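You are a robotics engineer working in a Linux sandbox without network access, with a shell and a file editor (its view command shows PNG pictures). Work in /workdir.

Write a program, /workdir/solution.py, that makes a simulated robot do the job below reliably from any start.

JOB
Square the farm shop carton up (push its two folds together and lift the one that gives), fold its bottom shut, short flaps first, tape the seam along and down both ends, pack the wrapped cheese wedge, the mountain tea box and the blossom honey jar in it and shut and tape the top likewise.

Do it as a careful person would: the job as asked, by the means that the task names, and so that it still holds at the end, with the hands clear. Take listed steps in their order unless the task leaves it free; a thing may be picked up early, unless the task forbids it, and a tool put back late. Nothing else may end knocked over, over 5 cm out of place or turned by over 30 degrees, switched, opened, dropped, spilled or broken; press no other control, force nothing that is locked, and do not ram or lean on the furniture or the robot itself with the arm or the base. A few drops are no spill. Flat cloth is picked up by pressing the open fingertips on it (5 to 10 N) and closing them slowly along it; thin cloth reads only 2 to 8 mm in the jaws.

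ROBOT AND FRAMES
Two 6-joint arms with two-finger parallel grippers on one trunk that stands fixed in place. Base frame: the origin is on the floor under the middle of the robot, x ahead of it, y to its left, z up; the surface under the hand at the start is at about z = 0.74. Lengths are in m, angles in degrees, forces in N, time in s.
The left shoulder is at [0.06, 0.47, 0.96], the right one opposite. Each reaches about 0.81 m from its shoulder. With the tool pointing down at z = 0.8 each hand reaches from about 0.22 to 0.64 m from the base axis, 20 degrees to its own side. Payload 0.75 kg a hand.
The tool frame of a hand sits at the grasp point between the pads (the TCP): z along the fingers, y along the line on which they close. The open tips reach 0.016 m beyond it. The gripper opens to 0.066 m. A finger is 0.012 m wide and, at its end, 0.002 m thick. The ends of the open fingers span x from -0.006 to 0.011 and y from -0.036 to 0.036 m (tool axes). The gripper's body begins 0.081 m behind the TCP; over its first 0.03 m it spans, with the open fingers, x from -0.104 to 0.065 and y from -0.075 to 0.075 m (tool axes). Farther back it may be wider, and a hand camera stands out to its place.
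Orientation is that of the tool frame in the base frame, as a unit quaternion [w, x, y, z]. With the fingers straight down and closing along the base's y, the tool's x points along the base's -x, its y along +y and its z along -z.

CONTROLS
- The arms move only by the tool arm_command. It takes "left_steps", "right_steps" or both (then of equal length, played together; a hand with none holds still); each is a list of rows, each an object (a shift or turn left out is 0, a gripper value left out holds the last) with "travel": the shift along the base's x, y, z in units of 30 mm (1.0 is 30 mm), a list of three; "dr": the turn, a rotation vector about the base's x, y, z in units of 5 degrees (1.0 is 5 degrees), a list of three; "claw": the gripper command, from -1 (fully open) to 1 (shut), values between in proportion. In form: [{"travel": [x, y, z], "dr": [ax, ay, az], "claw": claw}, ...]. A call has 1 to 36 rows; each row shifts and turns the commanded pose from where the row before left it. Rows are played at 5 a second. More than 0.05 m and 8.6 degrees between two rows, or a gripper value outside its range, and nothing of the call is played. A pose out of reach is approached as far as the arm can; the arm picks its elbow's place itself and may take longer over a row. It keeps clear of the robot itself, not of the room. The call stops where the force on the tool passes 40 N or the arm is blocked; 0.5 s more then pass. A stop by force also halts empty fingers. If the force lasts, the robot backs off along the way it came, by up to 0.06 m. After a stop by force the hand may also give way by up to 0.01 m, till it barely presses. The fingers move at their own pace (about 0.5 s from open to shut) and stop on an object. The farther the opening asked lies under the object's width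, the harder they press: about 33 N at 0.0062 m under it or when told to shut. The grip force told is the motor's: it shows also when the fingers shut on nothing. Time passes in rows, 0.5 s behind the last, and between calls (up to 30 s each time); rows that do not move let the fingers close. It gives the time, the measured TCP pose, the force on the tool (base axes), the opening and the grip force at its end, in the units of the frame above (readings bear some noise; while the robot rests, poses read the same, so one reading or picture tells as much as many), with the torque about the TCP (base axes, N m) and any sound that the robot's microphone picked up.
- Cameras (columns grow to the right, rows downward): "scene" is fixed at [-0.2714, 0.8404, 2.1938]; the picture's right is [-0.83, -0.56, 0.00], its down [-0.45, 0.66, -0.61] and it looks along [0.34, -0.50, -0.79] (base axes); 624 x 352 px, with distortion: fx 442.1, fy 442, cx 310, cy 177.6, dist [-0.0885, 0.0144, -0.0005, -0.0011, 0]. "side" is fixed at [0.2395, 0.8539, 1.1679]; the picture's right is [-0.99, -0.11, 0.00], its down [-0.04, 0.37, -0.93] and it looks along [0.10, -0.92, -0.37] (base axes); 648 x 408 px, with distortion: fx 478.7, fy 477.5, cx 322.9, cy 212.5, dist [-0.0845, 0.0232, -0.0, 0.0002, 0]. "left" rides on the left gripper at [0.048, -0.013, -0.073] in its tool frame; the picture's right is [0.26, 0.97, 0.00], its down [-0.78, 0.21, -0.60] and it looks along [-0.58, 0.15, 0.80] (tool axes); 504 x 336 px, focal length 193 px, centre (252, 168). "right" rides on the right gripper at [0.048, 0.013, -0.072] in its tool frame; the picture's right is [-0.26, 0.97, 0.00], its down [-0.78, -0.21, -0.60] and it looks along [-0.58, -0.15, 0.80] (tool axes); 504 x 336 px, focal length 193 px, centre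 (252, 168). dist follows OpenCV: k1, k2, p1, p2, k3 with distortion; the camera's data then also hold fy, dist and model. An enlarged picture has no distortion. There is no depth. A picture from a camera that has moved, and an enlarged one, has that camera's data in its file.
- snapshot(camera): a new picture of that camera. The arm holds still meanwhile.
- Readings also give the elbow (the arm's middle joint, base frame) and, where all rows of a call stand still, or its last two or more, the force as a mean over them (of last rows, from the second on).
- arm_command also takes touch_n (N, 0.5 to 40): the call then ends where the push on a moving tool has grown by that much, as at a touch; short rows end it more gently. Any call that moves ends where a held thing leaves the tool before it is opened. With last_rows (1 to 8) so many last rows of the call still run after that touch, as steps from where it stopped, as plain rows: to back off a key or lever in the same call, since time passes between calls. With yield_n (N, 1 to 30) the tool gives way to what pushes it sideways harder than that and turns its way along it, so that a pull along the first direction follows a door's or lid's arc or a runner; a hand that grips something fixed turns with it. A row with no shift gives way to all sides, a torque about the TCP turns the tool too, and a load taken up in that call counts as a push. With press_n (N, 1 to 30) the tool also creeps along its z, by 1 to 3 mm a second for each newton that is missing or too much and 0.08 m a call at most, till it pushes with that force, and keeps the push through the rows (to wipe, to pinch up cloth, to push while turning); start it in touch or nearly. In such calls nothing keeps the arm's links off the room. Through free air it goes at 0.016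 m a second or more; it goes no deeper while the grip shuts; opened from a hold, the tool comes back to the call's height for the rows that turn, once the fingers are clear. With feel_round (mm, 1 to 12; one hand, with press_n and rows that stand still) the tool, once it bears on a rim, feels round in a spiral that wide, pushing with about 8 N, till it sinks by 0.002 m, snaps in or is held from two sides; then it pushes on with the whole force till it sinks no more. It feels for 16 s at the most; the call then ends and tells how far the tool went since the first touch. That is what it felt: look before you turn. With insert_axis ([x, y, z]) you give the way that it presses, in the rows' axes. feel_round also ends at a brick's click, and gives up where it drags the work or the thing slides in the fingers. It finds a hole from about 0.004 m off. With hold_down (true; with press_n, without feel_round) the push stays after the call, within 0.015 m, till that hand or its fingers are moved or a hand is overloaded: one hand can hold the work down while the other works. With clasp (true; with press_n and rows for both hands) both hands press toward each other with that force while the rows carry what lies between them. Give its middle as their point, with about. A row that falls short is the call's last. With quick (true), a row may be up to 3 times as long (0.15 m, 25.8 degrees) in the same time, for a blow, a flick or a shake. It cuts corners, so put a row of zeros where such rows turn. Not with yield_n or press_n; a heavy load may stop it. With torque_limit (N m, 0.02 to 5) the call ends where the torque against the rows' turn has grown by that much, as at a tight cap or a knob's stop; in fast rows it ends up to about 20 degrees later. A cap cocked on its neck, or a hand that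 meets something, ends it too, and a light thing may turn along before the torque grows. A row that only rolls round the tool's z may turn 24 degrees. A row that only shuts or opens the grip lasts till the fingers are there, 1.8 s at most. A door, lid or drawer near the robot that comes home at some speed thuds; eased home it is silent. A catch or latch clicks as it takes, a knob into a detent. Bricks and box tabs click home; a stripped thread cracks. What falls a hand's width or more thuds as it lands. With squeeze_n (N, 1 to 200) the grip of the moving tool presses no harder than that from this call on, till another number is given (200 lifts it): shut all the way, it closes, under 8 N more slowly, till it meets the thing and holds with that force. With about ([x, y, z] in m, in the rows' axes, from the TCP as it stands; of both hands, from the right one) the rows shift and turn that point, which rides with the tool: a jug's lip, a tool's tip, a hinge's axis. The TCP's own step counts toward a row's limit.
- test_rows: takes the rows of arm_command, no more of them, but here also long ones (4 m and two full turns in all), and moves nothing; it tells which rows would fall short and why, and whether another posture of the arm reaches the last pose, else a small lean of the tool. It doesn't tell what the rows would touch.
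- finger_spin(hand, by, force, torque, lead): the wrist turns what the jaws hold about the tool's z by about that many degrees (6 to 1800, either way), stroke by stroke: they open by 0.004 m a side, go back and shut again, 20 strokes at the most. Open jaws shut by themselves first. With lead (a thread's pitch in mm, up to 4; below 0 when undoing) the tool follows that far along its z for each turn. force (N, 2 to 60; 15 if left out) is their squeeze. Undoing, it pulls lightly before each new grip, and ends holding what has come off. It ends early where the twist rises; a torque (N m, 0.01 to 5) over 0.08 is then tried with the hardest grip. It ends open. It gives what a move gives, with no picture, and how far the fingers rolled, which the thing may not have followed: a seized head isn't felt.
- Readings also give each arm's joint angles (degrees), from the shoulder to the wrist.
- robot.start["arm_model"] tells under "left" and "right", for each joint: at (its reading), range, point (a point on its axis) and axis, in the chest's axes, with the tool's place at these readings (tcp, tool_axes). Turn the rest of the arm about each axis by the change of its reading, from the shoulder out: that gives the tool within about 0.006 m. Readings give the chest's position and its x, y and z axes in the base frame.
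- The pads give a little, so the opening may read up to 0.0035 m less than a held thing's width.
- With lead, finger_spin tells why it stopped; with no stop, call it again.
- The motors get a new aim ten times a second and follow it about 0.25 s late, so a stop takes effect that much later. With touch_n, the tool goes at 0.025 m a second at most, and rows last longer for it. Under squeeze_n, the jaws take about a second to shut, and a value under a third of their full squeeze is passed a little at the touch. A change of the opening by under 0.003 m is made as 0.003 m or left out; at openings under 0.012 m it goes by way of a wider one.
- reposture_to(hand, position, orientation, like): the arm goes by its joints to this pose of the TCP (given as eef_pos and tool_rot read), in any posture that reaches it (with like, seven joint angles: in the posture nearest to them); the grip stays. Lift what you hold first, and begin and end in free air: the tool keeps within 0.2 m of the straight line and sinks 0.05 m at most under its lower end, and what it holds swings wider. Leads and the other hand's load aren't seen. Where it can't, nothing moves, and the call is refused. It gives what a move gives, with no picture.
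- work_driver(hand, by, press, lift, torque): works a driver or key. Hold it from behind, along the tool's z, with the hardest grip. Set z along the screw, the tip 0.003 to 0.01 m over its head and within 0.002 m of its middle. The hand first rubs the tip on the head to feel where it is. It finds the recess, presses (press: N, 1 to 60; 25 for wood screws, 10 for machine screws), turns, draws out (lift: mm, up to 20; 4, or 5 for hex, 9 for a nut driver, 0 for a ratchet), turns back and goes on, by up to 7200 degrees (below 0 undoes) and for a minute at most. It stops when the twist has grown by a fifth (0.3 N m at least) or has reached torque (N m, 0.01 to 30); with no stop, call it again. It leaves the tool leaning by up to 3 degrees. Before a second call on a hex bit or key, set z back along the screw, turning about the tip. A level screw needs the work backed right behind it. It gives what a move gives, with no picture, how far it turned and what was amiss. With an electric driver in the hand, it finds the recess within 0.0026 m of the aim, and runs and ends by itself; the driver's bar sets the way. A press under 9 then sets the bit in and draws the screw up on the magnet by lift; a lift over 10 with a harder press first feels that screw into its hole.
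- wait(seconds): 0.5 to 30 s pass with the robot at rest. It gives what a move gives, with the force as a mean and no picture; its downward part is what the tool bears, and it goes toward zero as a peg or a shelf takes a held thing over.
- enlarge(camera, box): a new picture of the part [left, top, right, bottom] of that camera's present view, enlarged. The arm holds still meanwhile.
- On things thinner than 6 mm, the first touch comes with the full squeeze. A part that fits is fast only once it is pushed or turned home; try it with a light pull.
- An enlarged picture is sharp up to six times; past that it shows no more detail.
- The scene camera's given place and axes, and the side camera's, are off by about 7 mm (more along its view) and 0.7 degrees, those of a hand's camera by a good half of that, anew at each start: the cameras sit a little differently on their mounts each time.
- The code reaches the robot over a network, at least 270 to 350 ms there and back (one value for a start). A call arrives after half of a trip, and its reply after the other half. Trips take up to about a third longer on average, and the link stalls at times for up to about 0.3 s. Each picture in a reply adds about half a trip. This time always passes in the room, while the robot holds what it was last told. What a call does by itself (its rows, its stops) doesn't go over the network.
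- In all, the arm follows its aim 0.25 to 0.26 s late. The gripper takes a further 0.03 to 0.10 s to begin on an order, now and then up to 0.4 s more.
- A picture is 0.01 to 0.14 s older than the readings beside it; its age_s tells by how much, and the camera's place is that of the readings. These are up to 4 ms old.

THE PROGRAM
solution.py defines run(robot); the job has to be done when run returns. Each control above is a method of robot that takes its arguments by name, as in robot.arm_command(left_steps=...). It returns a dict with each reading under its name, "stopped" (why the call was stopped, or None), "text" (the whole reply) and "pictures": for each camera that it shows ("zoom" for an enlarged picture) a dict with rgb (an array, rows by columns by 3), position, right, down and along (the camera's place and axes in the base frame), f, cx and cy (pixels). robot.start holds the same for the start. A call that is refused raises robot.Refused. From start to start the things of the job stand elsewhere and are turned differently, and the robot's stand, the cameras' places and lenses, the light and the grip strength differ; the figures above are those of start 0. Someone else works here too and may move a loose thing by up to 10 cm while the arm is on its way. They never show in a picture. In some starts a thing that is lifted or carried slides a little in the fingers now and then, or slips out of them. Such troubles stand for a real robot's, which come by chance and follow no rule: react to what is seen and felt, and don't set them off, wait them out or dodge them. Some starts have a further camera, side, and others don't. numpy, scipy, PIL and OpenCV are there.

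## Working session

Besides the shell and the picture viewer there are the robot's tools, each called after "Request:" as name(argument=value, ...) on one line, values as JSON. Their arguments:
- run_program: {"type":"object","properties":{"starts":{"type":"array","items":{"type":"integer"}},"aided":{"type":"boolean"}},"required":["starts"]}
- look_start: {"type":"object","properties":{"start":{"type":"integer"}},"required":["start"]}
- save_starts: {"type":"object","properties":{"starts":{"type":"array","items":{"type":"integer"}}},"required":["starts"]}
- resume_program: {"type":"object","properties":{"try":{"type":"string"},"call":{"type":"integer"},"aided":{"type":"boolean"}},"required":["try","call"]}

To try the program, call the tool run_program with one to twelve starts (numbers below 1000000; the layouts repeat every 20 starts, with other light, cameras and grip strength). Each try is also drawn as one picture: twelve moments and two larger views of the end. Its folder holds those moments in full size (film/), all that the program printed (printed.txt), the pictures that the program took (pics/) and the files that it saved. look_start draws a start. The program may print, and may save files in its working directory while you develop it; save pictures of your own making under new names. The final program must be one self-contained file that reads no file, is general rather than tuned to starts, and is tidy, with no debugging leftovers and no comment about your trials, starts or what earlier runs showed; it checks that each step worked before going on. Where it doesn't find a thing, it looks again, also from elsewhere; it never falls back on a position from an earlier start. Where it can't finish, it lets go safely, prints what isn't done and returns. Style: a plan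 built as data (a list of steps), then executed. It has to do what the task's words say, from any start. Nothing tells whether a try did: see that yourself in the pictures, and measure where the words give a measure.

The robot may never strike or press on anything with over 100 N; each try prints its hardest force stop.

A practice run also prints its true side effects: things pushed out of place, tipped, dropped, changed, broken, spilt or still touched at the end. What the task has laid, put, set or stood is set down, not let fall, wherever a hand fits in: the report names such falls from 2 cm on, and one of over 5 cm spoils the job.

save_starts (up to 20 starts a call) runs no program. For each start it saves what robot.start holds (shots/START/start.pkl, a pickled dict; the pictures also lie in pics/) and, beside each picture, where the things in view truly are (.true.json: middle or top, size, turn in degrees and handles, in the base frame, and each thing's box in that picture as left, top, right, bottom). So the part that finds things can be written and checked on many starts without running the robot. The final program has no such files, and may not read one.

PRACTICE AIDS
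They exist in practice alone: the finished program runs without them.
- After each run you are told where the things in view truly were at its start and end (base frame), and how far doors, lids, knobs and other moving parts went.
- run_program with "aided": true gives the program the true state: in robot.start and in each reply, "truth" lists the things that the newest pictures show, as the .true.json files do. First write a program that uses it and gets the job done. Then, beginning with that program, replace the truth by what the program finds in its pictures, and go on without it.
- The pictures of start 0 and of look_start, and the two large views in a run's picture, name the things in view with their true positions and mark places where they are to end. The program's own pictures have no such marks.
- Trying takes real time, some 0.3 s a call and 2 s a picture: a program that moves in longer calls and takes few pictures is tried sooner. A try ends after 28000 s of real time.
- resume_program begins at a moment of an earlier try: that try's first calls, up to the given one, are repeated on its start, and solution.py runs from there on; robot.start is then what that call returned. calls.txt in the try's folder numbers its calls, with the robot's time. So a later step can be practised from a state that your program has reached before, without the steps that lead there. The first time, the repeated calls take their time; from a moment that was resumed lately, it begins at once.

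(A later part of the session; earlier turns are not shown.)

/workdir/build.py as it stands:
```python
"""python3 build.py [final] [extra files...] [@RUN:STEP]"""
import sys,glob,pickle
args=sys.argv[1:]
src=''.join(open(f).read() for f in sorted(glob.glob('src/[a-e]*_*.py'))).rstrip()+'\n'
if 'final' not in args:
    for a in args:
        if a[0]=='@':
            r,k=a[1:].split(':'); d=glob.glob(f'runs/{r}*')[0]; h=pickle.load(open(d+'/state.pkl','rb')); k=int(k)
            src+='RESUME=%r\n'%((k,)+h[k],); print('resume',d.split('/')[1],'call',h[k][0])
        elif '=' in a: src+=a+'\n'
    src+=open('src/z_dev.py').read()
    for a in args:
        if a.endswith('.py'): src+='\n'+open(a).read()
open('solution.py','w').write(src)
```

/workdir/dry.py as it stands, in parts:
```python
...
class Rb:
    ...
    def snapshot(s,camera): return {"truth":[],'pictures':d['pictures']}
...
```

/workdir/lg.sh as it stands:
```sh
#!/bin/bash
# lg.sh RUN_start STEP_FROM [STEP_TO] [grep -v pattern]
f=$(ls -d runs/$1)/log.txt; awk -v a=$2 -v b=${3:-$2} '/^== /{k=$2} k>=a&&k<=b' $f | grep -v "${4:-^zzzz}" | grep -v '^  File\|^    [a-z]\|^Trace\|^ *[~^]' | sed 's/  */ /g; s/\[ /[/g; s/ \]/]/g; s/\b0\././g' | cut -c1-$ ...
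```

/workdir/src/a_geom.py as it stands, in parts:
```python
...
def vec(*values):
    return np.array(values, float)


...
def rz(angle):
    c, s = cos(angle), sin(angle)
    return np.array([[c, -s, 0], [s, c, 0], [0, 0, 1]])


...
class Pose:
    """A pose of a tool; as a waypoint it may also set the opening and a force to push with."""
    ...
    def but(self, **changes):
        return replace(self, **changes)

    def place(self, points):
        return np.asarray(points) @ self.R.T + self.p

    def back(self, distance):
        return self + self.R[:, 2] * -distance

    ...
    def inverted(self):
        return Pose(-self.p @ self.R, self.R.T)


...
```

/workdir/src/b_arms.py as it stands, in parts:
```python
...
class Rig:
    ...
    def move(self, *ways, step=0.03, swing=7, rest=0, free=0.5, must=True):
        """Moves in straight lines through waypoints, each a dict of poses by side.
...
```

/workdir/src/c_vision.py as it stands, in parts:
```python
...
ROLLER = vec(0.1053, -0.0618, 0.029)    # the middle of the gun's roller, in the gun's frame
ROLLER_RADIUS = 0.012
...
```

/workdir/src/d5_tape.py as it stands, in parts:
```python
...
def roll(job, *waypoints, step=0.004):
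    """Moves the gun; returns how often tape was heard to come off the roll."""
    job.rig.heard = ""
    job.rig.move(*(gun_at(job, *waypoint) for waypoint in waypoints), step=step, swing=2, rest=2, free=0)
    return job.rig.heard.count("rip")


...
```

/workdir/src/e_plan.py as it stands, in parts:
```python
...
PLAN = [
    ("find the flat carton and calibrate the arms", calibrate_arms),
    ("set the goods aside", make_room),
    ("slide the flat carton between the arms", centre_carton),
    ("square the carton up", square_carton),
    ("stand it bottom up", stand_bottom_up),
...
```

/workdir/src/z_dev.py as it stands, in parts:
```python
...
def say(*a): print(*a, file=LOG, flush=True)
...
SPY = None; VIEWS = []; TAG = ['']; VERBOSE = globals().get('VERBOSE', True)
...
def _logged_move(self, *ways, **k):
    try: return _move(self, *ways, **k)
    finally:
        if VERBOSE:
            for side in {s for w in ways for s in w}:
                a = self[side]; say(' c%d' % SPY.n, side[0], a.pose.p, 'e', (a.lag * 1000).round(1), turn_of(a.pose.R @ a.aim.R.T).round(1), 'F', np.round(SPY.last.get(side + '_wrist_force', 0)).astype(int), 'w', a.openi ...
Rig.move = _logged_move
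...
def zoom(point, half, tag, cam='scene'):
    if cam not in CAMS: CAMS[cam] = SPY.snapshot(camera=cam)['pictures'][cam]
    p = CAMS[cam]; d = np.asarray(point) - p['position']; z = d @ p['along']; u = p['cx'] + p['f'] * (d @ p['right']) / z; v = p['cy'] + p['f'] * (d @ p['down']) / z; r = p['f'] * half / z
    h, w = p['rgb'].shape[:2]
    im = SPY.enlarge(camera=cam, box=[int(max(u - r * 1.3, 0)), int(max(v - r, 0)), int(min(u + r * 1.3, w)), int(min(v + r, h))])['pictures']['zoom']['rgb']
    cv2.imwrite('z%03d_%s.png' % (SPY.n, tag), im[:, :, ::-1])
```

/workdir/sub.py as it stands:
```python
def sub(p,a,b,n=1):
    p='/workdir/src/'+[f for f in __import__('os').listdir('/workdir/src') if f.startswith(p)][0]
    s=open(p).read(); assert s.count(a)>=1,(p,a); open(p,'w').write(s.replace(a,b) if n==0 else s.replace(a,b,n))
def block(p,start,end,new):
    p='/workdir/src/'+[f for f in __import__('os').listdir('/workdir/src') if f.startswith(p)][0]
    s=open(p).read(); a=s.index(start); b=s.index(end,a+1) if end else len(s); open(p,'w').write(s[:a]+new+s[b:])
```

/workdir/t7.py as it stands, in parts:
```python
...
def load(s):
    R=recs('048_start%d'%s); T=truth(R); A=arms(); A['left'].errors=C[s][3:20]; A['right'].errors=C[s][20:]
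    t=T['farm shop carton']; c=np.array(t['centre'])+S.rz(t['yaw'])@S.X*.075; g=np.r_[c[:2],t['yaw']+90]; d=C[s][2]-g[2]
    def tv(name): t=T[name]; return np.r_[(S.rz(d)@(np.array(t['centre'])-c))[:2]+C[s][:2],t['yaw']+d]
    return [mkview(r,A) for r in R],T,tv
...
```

View /workdir/v/a.png

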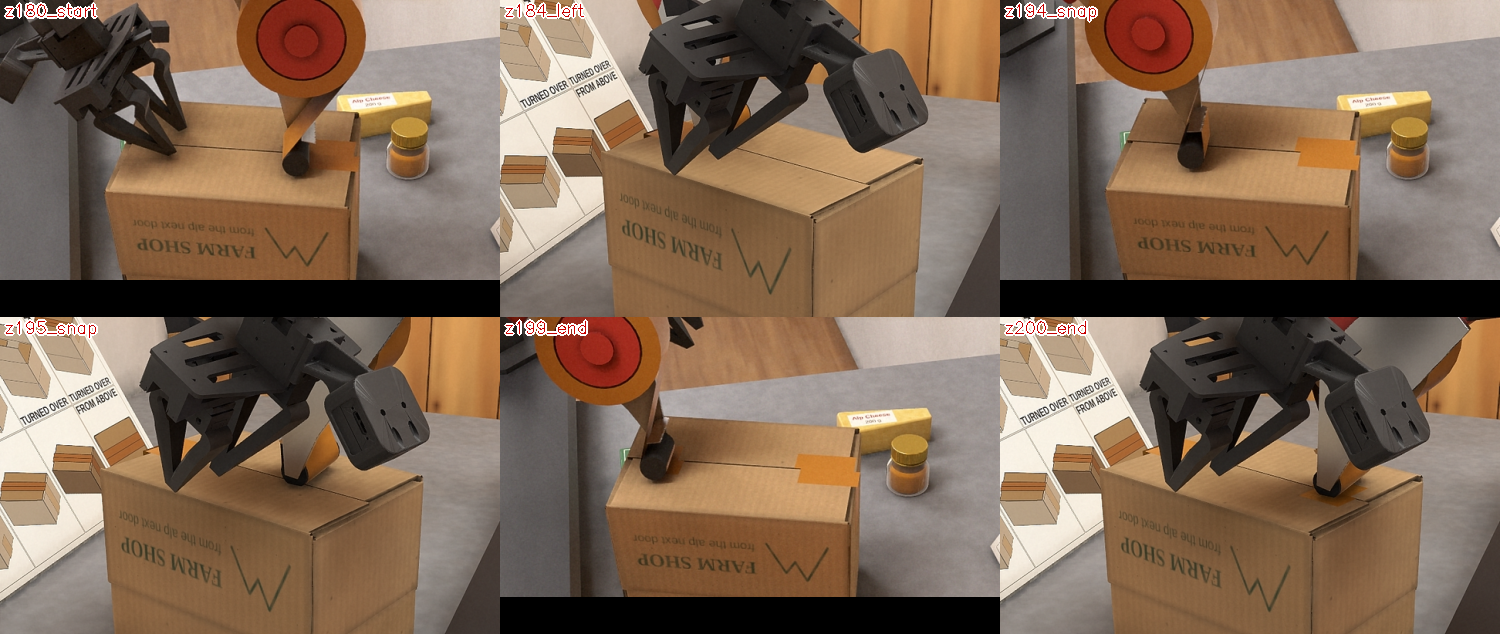

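```bash
cd /workdir; python3 - <<'E'
from sub import *
sub('z_',"""'w', a.opening,""","""*(('M', np.round(SPY.last.get(side + '_moment', 0), 1)) if a.load[0] > .2 else ()), 'w', a.opening,""")
E
cat > /tmp/x1.py <<'E'
def where(job):
    SPY.snapshot(camera='scene'); T = SPY.fresh; t = T['red tape gun']; c = np.array(t['centre']); h = np.array(t['handles'][0])
    R = (job.rig['right'].pose @ job.held[2]).R; a = R @ vec(.0934, .017, 0); R = Rotation.align_vectors([c - h], [a])[0].as_matrix() @ R
    r = c + R @ (ROLLER - vec(-.0367, -.0098, .029)); i = T['inside']; F = Pose(np.array(i.get('centre') or i.get('top')), rz(i['yaw']))
    say('   roller in carton', (F.inverted.place(r) * 1000).round(), 'axis', F.R.T @ R[:, 2], [(k[:5], v['now']) for k, v in T.items() if k.endswith('bottom flap')])
def probe(job):
    rig = job.rig; top = job.carton.place((0, 0, .05)); C = job.carton
    left = rig["left"].aim.but(push=np.zeros(3)); where(job)
    rig.move({"left": left.back(0.025)}, {"left": left + job.carton.R @ vec(-0.01, 0.15, 0.05)}, step=0.015, free=0)
    P = lambda x: np.interp(x, (-.08, 0, .035), (42, 62, 66))
    for x, y, f in ((.005, .01, 8), (-.025, 0, 14), (-.055, 0, 8), (-.085, 0, 8)):
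        job.carton = C + C.R @ Y * y
        for d in (.015, 0): roll(job, (x + d, ROLLER_RADIUS, P(x + d), Z * -f))
        where(job)
    zoom(top, .13, 'end')
PLAN[10] = ('probe', probe); LAST = 10
E
python3 build.py @055_start10:10 /tmp/x1.py
```

```text
resume 055_start10 call 178
```

Request:
resume_program(try="055_start10", call=178, aided=true)

```text
start 10: the program ran to its end; ended at 560 s after 16 calls; force stops 0; side effects: parcel gun is still touched; picture: runs/057_start10/film.png
truly, at the start (base frame, m): farm shop carton middle [0.375, -0.125, 0.742], turned -90.0 degrees; wrapped cheese wedge middle [0.377, 0.276, 0.76], turned -153.0 degrees; farm shop carton inside top [0.33, -0.125, 0.818], turned -90.0 degrees; mountain tea box middle [0.527, 0.107, 0.76], turned -171.0 degrees; blossom honey jar middle [0.384, 0.109, 0.771], turned -175.0 degrees; farm shop carton left bottom flap middle [0.29, -0.09, 0.748], turned to 0.0 degrees (shut 90.0, open 0.0); farm shop carton left wall middle [0.375, -0.09, 0.748], turned to 2.0 degrees (shut 90.0, open 0.0); farm shop carton front bottom flap middle [0.286, -0.125, 0.742], turned to 0.0 degrees (shut 90.0, open 0.0); farm shop carton left top flap middle [0.46, -0.09, 0.748], turned to 0.0 degrees (shut 90.0, open 0.0); farm shop carton front top flap middle [0.464, -0.125, 0.742], turned to 0.0 degrees (shut 90.0, open 0.0); farm shop carton back bottom flap middle [0.286, -0.275, 0.751], turned to 0.0 degrees (shut 90.0, open 0.0); farm shop carton back wall middle [0.375, -0.275, 0.751], turned to 178.0 degrees (shut 90.0, open 0.0); farm shop carton right bottom flap middle [0.29, -0.31, 0.744], turned to -0.0 degrees (shut 90.0, open 0.0); farm shop carton right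 wall middle [0.375, -0.31, 0.744], turned to 2.0 degrees (shut 90.0, open 0.0); farm shop carton back top flap middle [0.464, -0.275, 0.751], turned to 0.0 degrees (shut 90.0, open 0.0); farm shop carton right top flap middle [0.46, -0.31, 0.744], turned to -0.0 degrees (shut 90.0, open 0.0)
truly, at the end (base frame, m): farm shop carton middle [0.329, -0.088, 0.866], turned -19.0 degrees; wrapped cheese wedge middle [0.57, 0.25, 0.76], turned 0.0 degrees; farm shop carton inside top [0.354, -0.016, 0.911], turned -19.0 degrees; mountain tea box middle [0.255, 0.196, 0.76], turned -90.0 degrees; blossom honey jar middle [0.574, 0.151, 0.771], turned -178.0 degrees; red tape gun middle [0.214, 0.029, 1.065], turned -21.0 degrees; farm shop carton back bottom flap middle [0.361, 0.023, 0.917], turned to 90.4 degrees (shut 90.0, open 0.0); farm shop carton back wall middle [0.374, 0.059, 0.866], turned to 87.7 degrees (shut 90.0, open 0.0); farm shop carton left bottom flap middle [0.282, 0.011, 0.911], turned to 93.7 degrees (shut 90.0, open 0.0); farm shop carton left wall middle [0.246, 0.022, 0.866], turned to 92.3 degrees (shut 90.0, open 0.0); farm shop carton front bottom flap middle [0.342, -0.052, 0.917], turned to 90.5 degrees (shut 90.0, open 0.0); farm shop carton right bottom flap middle [0.421, -0.041, 0.909], turned to 96.2 degrees (shut 90.0, open 0.0); farm shop carton back top flap middle [0.373, 0.058, 0.778], turned to 0.7 degrees (shut 90.0, open 0.0); farm shop carton left top flap middle [0.246, 0.022, 0.782], turned to -0.0 degrees (shut 90.0, open 0.0); farm shop carton right wall middle [0.457, -0.051, 0.866], turned to 92.3 degrees (shut 90.0, open 0.0); farm shop carton front top flap middle [0.329, -0.088, 0.778], turned to 0.9 degrees (shut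 90.0, open 0.0)
truly, parts that move: farm shop carton left bottom flap turns from 90 (shut) to 0 (open) degrees: 0 at the start, 0 to 93.7 on the way, 93.7 at the end; farm shop carton left wall turns from 90 (shut) to 0 (open) degrees: 2 at the start, 2 to 92.3 on the way, 92.3 at the end; farm shop carton front bottom flap turns from 90 (shut) to 0 (open) degrees: 0 at the start, 0 to 90.5 on the way, 90.5 at the end; farm shop carton left top flap turns from 90 (shut) to 0 (open) degrees: 0 at the start, 0 to 0 on the way, -0 at the end; farm shop carton front top flap turns from 90 (shut) to 0 (open) degrees: 0 at the start, 0 to 2.9 on the way, 0.9 at the end; farm shop carton back bottom flap turns from 90 (shut) to 0 (open) degrees: 0 at the start, 0 to 90.4 on the way, 90.4 at the end; farm shop carton back wall turns from 90 (shut) to 0 (open) degrees: 178 at the start, 87.7 to 178 on the way, 87.7 at the end; farm shop carton right bottom flap turns from 90 (shut) to 0 (open) degrees: -0 at the start, -0 to 96.2 on the way, 96.2 at the end
calls 194
```

```bash
cd /workdir; W=170 ./lg.sh 057_start10 10 12 '^ *roll '; ls runs/057_start10/z*
```

```text
== 10 probe (call 178)
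 roller in carton [53. -2. 19.] axis [.022 -1. -.003] [('left ', 93.7), ('back ', 90.4), ('front', 90.5), ('right', 96.2)]
 c180 l [.325 .157 .981] e [-.2 .5 .9] [.5 .4 .1] F [5 -9 1] w .0396 q [-59 -2 112 23 49 127]
 c181 TEXT None {'heard': 'rip'}
 c181 r [.34 .022 1.122] e [3.2 .6 -2.3] [-1.4 -.7 .7] F [-2 -8 -2] M [. -.1 .1] w .0196 q [65 10 80 -19 41 -13]
 c182 r [.321 .029 1.119] e [4.1 .1 -3.6] [-2.1 -1.8 1.5] F [5 9 4] M [. -.4 .1] w .0196 q [68 10 82 -25 41 -9]
 roller in carton [25. 7. 19.] axis [.033 -.999 -.002] [('back ', 90.4), ('left ', 93.7), ('front', 90.5), ('right', 96.2)]
 c184 TEXT None {'heard': 'rip'}
 c184 r [.295 .026 1.117] e [4.9 -1.5 -2.3] [-3.1 -3.2 2.4] F [3 5 6] M [. -.9 .3] w .0196 q [71 7 86 -30 40 -4]
 c185 r [.269 .034 1.112] e [4.6 -2.3 -2.4] [-3.4 -3.4 2.3] F [1 -2 6] M [. -.8 .3] w .0196 q [76 7 87 -38 42 4]
 roller in carton [-14. -5. 18.] axis [.044 -.999 .005] [('back ', 90.4), ('left ', 93.7), ('front', 90.5), ('right', 96.2)]
 c187 r [.241 .044 1.106] e [1.5 -.5 -2.6] [-2. -1.6 1.1] F [0 -2 2] M [.1 -.3 .2] w .0196 q [82 9 87 -50 46 14]
 c188 r [.216 .052 1.099] e [1.9 -1.1 -3.] [-2.3 -1.9 1.3] F [2 -4 2] M [-. -.3 .3] w .0196 q [86 10 88 -56 49 19]
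 roller in carton [-43. -7. 19.] axis [.02 -1. .013] [('back ', 90.4), ('left ', 93.7), ('front', 90.5), ('right', 96.2)]
 c190 r [.193 .062 1.095] e [3.1 .4 -.1] [-1.6 -1.4 1.] F [0 -7 1] M [-.2 -.2 -.] w .0196 q [90 12 86 -61 52 24]
 c191 r [.171 .07 1.088] e [2.5 .6 -1.1] [-2.2 -1.7 1.1] F [2 -10 -1] M [-. -.4 .3] w .0196 q [94 15 85 -64 55 26]
 roller in carton [-79. -3. 18.] axis [.02 -1. .009] [('back ', 90.4), ('left ', 93.7), ('front', 90.5), ('right', 96.2)]
runs/057_start10/z194_end.png
```

```bash
cd /workdir; ls; wc -l src/*
```

```text
build.py
cal1.py
cal2.py
clr.py
dev.py
dry.py
dry2.py
grid.py
kp.py
lg.sh
lst.py
lst2.py
mk.py
mos.py
pics
plot.py
reach.py
runs
shots
solution.py
src
start0
sub.py
t1.py
t10.py
t11.py
t12.py
t13.py
t2.py
t3.py
t4.py
t5.py
t6.py
t7.py
t8.py
t9.py
v
vd.py
x
  207 src/a_geom.py
  211 src/b_arms.py
  361 src/c_vision.py
  109 src/d1_find.py
  164 src/d2_goods.py
  162 src/d3_carton.py
  159 src/d4_flaps.py
  134 src/d5_tape.py
   43 src/e_plan.py
  115 src/z_dev.py
 1665 total
```

```bash
cd /workdir; cat src/d5_tape.py; cat src/e_plan.py; cat src/z_dev.py
```

```text
# ---------------------------------------------------------------------------------------------
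# Steps: the tape gun
# ---------------------------------------------------------------------------------------------

DROOP = 44                      # the gun's head is let sink by this much, which steadies it in the fingers
FLEX = 7                        # degrees by which it gives in the fingers, per N m
NOSE = 0.196                    # from the grip to where the head rests on the table
SWING_PLACE = vec(0.37, -0.45, 1.1)


def take_gun(job):
    """Lifts the gun's handle in a light grip while its head stays down, and then grips it hard."""
    rig, arm = job.rig, job.rig["right"]
    rig.travel({"right": PARK["right"]}, above=ALOFT)
    find(job, GUN)
    for _ in range(5):
        grip = next((grip for grip in grips(GUN, (0, -10)) if can_hold(job, "right", GUN, job.places[GUN], grip)), None)
        if grip is None:
            raise Failed("the tape gun is out of the right hand's reach")
        if pick_up(job, "right", GUN, grip, 10, 0.9):
            break
    else:
        raise Failed("the tape gun could not be picked up")
    job.gun_rest = pose = arm.aim.but(opening=None)
    arm.load = (0.15, np.zeros(3))
    rig.move(*({"right": pose + way} for way in gun_lift(pose)), step=0.012, rest=2, free=0)
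    rig.grip("right", 0)
    arm.load = (0.25, vec(0.04, 0, 0.05))
    rig.travel({"right": Pose(SWING_PLACE, rz(heading(SWING_PLACE - SHOULDER["right"]) + 195) @ DOWN)},
               above=0.97, free=0)
    job.held = ("right", GUN, Pose(X * 0.01, ry(-DROOP)) @ grips(GUN, [0])[0].inverted)


def gun_lift(pose):
    """The hand's way up from the gun's resting place, leaving the head where it is."""
    return [NOSE * (pose.R[:, 0] * (1 - cos(angle)) + Z * sin(angle)) for angle in np.linspace(0, DROOP, 5)[1:]]


def return_gun(job):
    rig, pose = job.rig, job.gun_rest
    rig.travel({"right": Pose(SWING_PLACE, rz(90) @ DOWN)}, free=0)
    rig.travel({"right": Pose(SWING_PLACE, rz(heading(SWING_PLACE - SHOULDER["right"]) + 195) @ DOWN)}, free=0)
    *lower, top = gun_lift(pose)
    rig.travel({"right": pose + top}, above=0.97, free=0)
    rig.move(*({"right": pose + way} for way in lower[::-1]), step=0.015, free=0)
    rig["right"].load = (0.0, TIP)
    rig.move({"right": pose + Z * 0.0015}, step=0.008, rest=2, free=0)
    let_go(job)
    rig.move({"right": hover(pose)}, rest=1)


def measure_gun(job):
    """Renews the gun's pose in the right hand, from that hand's own view of its handle."""
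    view, (_, _, known) = job.rig.look("right"), job.held
    view.known[:] = True                # the handle lies in front of the fingers

    def pose(droop, x, y, z):
        return Pose(vec(x, y, z), ry(-droop)) @ known

    fit = max((fit_outline([view], lambda values: [("red", (view.tool @ pose(*values)).place(HANDLE))],
                           (droop, 0, 0, 0), (5, 0.01, 0.0015, 0.003), (30, 15, 7, 3)) for droop in (0, -8, 8)),
              key=lambda fit: fit.matched.sum())
    if fit.support < 0.3:
        raise Failed("the tape gun is not in the hand as it should be")
    seen = pose(*fit.values * (1, 1, 0, 1))
    job.held, job.rig["right"].contact = ("right", GUN, seen), seen.place(ROLLER)


def gun_at(job, along, height, pitch, force=(0, 0, 0)):
    """The right hand's waypoint for the roller's middle at a place along the seam and a height over
    the flaps, the handle raised by pitch and the roller pressing with a force."""
    roller = job.carton @ Pose(vec(along, 0, LONG_HINGE + BOARD / 2 + height), ry(pitch) @ rx(90))
    hand, push = roller @ (job.held[2].inverted + -ROLLER), job.carton.R @ force
    return {"right": Pose(hand.p, turn(FLEX * np.cross(roller.p - hand.p, push)) @ hand.R, push=push)}


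def roll(job, *waypoints, step=0.004):
    """Moves the gun; returns how often tape was heard to come off the roll."""
    job.rig.heard = ""
    job.rig.move(*(gun_at(job, *waypoint) for waypoint in waypoints), step=step, swing=2, rest=2, free=0)
    return job.rig.heard.count("rip")


def tape_far_end(job):
    rig, wall = job.rig, END + ROLLER_RADIUS
    rig.travel({"right": Pose(SWING_PLACE, rz(90) @ DOWN)}, free=0)
    rig.travel(gun_at(job, wall + 0.02, 0.03, 70), free=0)
    measure_gun(job)
    rig.move(gun_at(job, wall + 0.015, -0.044, 76), step=0.012, rest=2)
    rig.move(gun_at(job, wall + 0.003, -0.044, 76), step=0.004, rest=2)
    for force in (4, 5, 6, 7, 8, 9, 10):
        if roll(job, (wall, -0.044, 76, X * -force)):
            break
    else:
        raise Failed("the tape would not stick to the far wall")
    roll(job, (wall, -0.012, 72, X * -(force + 0.5)))
    roll(job, (wall, 0, 70, X * -2), (wall - 0.004, 0.0125, 70), (END - 0.005, ROLLER_RADIUS, 68, Z * -8))
    roll(job, (0.035, ROLLER_RADIUS, 66, Z * -8))


def tape_near_end(job):
    rig, wall = job.rig, -END - ROLLER_RADIUS
    pitch = 15 if job.carton.p[2] > UPRIGHT else 26
    left = rig["left"].aim.but(push=np.zeros(3))
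    rig.move({"left": left.back(0.025)}, {"left": left + job.carton.R @ vec(-0.01, 0.15, 0.05)}, step=0.015, free=0)
    hold = job.carton @ tips_at((0.08, 0.012, LONG_HINGE + BOARD / 2), leaning(-70, 35, -160), opening=0.03)
    roll(job, (0, ROLLER_RADIUS, 62, Z * -8), (-0.08, ROLLER_RADIUS, 42, Z * -8))
    rig.travel({"left": hold + job.carton.R @ vec(0, 0.12, 0.07)}, free=0)
    rig.move({"left": hold + Z * 0.05}, {"left": hold + Z * 0.01}, rest=2)
    rig.move({"left": hold.but(push=Z * -14)}, step=0.003, rest=2, free=0)
    roll(job, (0.003 - END, ROLLER_RADIUS, 35, Z * -7))
    roll(job, (-END - 0.005, ROLLER_RADIUS, 33, Z * -3), (wall - 0.01, 0.005, 28), (wall - 0.008, -0.018, pitch))
    measure_gun(job)
    for force in (4, 6, 8, 10, 12, 14):
        if roll(job, (wall, -0.018, pitch, X * force)):
            break
    else:
        raise Failed("the tape would not stick to the near wall")
    roll(job, (wall, -0.05, pitch, X * (force + 1)))
    for tipped in (45, 52, 58, 64):
        roll(job, (wall, -0.05, tipped, X * 2))
        if "snap" in rig.heard:
            break
    else:
        raise Failed("the tape was not cut")
    rig.move(gun_at(job, wall - 0.025, -0.03, 50), gun_at(job, wall - 0.025, 0.06, 50), step=0.01, free=0)
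    rig.move({"left": hold + Z * 0.06}, step=0.015, free=0)
    rig.travel({"left": PARK["left"]}, above=ALOFT)


def check_shut(job):
    measure_carton(job, (90, 90, 90, 90))


# ---------------------------------------------------------------------------------------------
# The plan
# ---------------------------------------------------------------------------------------------

def taping(end):
    return [("take the tape gun", take_gun),
            (f"tape the {end}'s far end", tape_far_end),
            (f"tape the {end}'s seam and near end", tape_near_end),
            ("put the tape gun back", return_gun),
            (f"check the {end}", check_shut)]


PLAN = [
    ("find the flat carton and calibrate the arms", calibrate_arms),
    ("set the goods aside", make_room),
    ("slide the flat carton between the arms", centre_carton),
    ("square the carton up", square_carton),
    ("stand it bottom up", stand_bottom_up),
    ("fold the bottom's short flaps", fold_bottom_short_flaps),
    ("turn the seam toward the robot", turn_to_work_place),
    ("fold the bottom's long flaps", fold_bottom_long_flaps),
    *taping("bottom"),
    ("turn the carton upright", turn_upright),
    ("spread the top's long flaps", spread_long_flaps),
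    ("pack the cheese wedge", pack, CHEESE, 0.062, 20),
    ("pack the tea box", pack, TEA, -0.062, -20),
    ("pack the honey jar", pack, JAR, 0, 0),
    ("fold the top's short flaps", fold_top_short_flaps),
    ("fold the top's long flaps", fold_top_long_flaps),
    *taping("top")]


def run(robot):
    job = Job(robot)
    for number, (_, action, *arguments) in enumerate(PLAN):
        try:
            action(job, *arguments)
        except Failed as failure:
            print(f"Stopped: {failure}. Not done: " + "; ".join(step[0] for step in PLAN[number:]) + ".")
            return
    print("The carton is packed and taped.")
# ======== development hook ========
import pickle, time, traceback
np.set_printoptions(precision=3, suppress=True, linewidth=200)
LOG = open('log.txt', 'w')
def say(*a): print(*a, file=LOG, flush=True)
class Spy:
    def __init__(s, rb, n):
        s.rb = rb; s.n = n; s.start = rb.start; s.Refused = rb.Refused; s.truth = {}; s.fresh = {}; s.last = rb.start; s.note(rb.start)
    def note(s, r):
        s.fresh = {t['name'].replace('farm shop carton ', ''): t for t in r.get('truth') or []}; s.truth.update(s.fresh)
    def __getattr__(s, k):
        def f(**kw):
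            r = getattr(s.rb, k)(**kw); s.n += 1; s.last = r
            if k in ('snapshot', 'enlarge'): s.note(r)
            t = {a: b for a, b in r.items() if not a.startswith(('left_', 'right_', 'chest', 'pictures', 'text', 'truth', 'clock', 'stopped')) and 'joints allow' not in a}
            if 'heard' in r.get('text', '') and 'heard' not in t: t['heard*'] = r['text'].partition('heard')[2][:60]
            if r.get('stopped') or (t and k not in ('snapshot', 'enlarge')): say('   c%d TEXT' % s.n, r.get('stopped'), str(t)[:260])
            return r
        return f
SPY = None; VIEWS = []; TAG = ['']; VERBOSE = globals().get('VERBOSE', True)
_move = Rig.move
def _logged_move(self, *ways, **k):
    try: return _move(self, *ways, **k)
    finally:
        if VERBOSE:
            for side in {s for w in ways for s in w}:
                a = self[side]; say(' c%d' % SPY.n, side[0], a.pose.p, 'e', (a.lag * 1000).round(1), turn_of(a.pose.R @ a.aim.R.T).round(1), 'F', np.round(SPY.last.get(side + '_wrist_force', 0)).astype(int), *(('M', np.round(SPY.last.get(side + '_moment', 0), 1)) if a.load[0] > .2 else ()), 'w', a.opening, 'q', a.joints.round().astype(int))
Rig.move = _logged_move
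_look = Rig.look
def _logged_look(self, side):
    v = _look(self, side); pic = SPY.last['pictures'][side]; a = self[side]
    rec = dict(n=SPY.n, tag=TAG[0], side=side, pic={k: x for k, x in pic.items() if k != 'rgb'}, png=cv2.imencode('.png', pic['rgb'])[1].tobytes(), truth=SPY.fresh, camera=(a.camera.p, a.camera.R), errors=a.errors.copy(), joints=a.joints, opening=a.opening)
    with open('views.pkl', 'ab') as f: pickle.dump(rec, f)
    return v
Rig.look = _logged_look
import copy
THINGS = {t.name: t for t in (CHEESE, TEA, JAR, GUN, FLAT_CARTON)}
def freeze(o):
    if isinstance(o, Thing): return ('@T', o.name)
    if isinstance(o, Pose): return ('@P', o.p.tolist(), o.R.tolist(), o.opening, np.asarray(o.push).tolist())
    if isinstance(o, np.ndarray): return ('@A', o.tolist())
    if isinstance(o, np.generic): return o.item()
    if isinstance(o, (Job, Rig, Arm)): return ('@O', type(o).__name__, freeze({k: v for k, v in o.__dict__.items() if k != 'robot'}))
    if isinstance(o, dict): return {freeze(k): freeze(v) for k, v in o.items()}
    if isinstance(o, (list, tuple)): return type(o)(freeze(v) for v in o)
    return o
def thaw(o):
    if isinstance(o, tuple) and o and isinstance(o[0], str) and o[0][:1] == '@':
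        if o[0] == '@T': return THINGS[o[1]]
        if o[0] == '@P': return Pose(np.array(o[1]), np.array(o[2]), o[3], np.array(o[4]))
        if o[0] == '@A': return np.array(o[1])
        x = object.__new__(globals()[o[1]]); x.__dict__.update(thaw(o[2])); return x
    if isinstance(o, dict): return {thaw(k): thaw(v) for k, v in o.items()}
    if isinstance(o, (list, tuple)): return type(o)(thaw(v) for v in o)
    return o
def true_carton(T):
    if not any(k.endswith('wall') and 'now' in t for k, t in T.items()): return None
    th = [180 - t['now'] if k == 'back wall' else t['now'] for k, t in T.items() if k.endswith('wall') and 'now' in t][0]
    e = vec(-cos(th), sin(th), 0); m = vec(sin(th), cos(th), 0)
    W = {'front': -.075 * e - .0015 * Y, 'back': .075 * e + .0015 * Y, 'left': .11 * X + .0015 * m, 'right': -.11 * X - .0015 * m}; P = []; Q = []
    for k, t in T.items():
        w = k.split()
        if w[0] not in W: continue
        if w[1] == 'wall': P.append(W[w[0]]); Q.append(t['centre'])
        else: P.append(W[w[0]] + Z * (.051 if w[0] in ('front', 'back') else .047) * (1 if w[1] == 'top' else -1)); Q.append(t['pivot'])
    if len(P) < 3: return None
    P = np.array(P); Q = np.array(Q); R = Rotation.align_vectors(Q - Q.mean(0), P - P.mean(0))[0].as_matrix(); c = Q.mean(0) - R @ P.mean(0)
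    return '%s hd %.1f Zz %.2f th %.0f ' % (c, wrap(heading(R[:, 0]), 180), R[2, 2], th) + ' '.join('%s=%.0f' % (''.join(w[0] for w in n.split()), t['now']) for n, t in sorted(T.items()) if n.endswith('flap') and abs(t['now']) > 1.5)
def _wrap(name, after):
    f = globals()[name]
    def g(*a, **k):
        r = f(*a, **k); after(r, *a, **k); return r
    globals()[name] = g
def _watched(r, *a, **k):
    T = {}
    for v in r: T.update(v.truth)
    say('   TRUE c%d' % SPY.n, true_carton(T))
def _searched(r, views, thing, *a):
    t = [v for k, v in views[0].truth.items() if k.endswith(thing.name)]
    say('   search c%d' % SPY.n, thing.name, r, 'true', t and (t[0]['centre'], t[0]['yaw'], t[0].get('tilt')))
def _gun(r, job):
    g = job.held[2]; a = job.rig['right']; t = SPY.fresh.get('red tape gun'); G = a.pose @ g
    say('   GUN c%d' % SPY.n, 'roller(tool)', g.place(ROLLER), 'droop %.0f' % heading(g.R[[0, 2], 0]), 'err mm', t and ((G.place(vec(-.0367, -.0098, .029)) - t['centre']) * 1000).round(), t and ((G.place(vec(-.1301, -.0268, .029)) - t['handles'][0]) * 1000).round())
FITS = []
_wrap('watch', _watched); _wrap('search', _searched); _wrap('measure_gun', _gun)
_wrap('fit_outline', lambda r, *a, **k: FITS.append(r))
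_wrap('fit_carton', lambda r, *a: say('   carton', r, 'support', [round(float(f.support), 2) for f in FITS if f.values is r]))
_wrap('calibrate', lambda r, rig, *a: say('   cal', r.values[:3], 'support %.2f' % r.support, (r.matched / (r.in_sight + 10)).round(1), '\n    ', rig['left'].errors[:6].round(1), rig['right'].errors[:6].round(1)))
_wrap('roll', lambda r, job, *w, **k: say('   roll', [np.round(np.hstack(x), 3).tolist() for x in w[-1:]], job.rig.heard))
_look2 = Rig.look
def _look3(self, side):
    v = _look2(self, side); v.truth = SPY.fresh; return v
Rig.look = _look3
def run(robot):
    global SPY
    first, last = 0, globals().get('LAST', 99); hist = {}
    if 'RESUME' in globals():
        first, n, state = RESUME; SPY = Spy(robot, n); job = thaw(state); job.rig.robot = SPY
    else: SPY = Spy(robot, 0); job = Job(SPY)
    for k, (name, action, *args) in enumerate(PLAN):
        if k < first: continue
        hist[k] = (SPY.n, freeze(job)); pickle.dump(hist, open('state.pkl', 'wb'))
        if k > last: break
        say('== %d %s (call %d)' % (k, name, SPY.n)); TAG[0] = k
        try: action(job, *args)
        except Exception as e:
            say(traceback.format_exc()); print('FAILED', k, name, repr(e)); break
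    print('calls', SPY.n)
CAMS = {}
def zoom(point, half, tag, cam='scene'):
    if cam not in CAMS: CAMS[cam] = SPY.snapshot(camera=cam)['pictures'][cam]
    p = CAMS[cam]; d = np.asarray(point) - p['position']; z = d @ p['along']; u = p['cx'] + p['f'] * (d @ p['right']) / z; v = p['cy'] + p['f'] * (d @ p['down']) / z; r = p['f'] * half / z
    h, w = p['rgb'].shape[:2]
    im = SPY.enlarge(camera=cam, box=[int(max(u - r * 1.3, 0)), int(max(v - r, 0)), int(min(u + r * 1.3, w)), int(min(v + r, h))])['pictures']['zoom']['rgb']
    cv2.imwrite('z%03d_%s.png' % (SPY.n, tag), im[:, :, ::-1])
```

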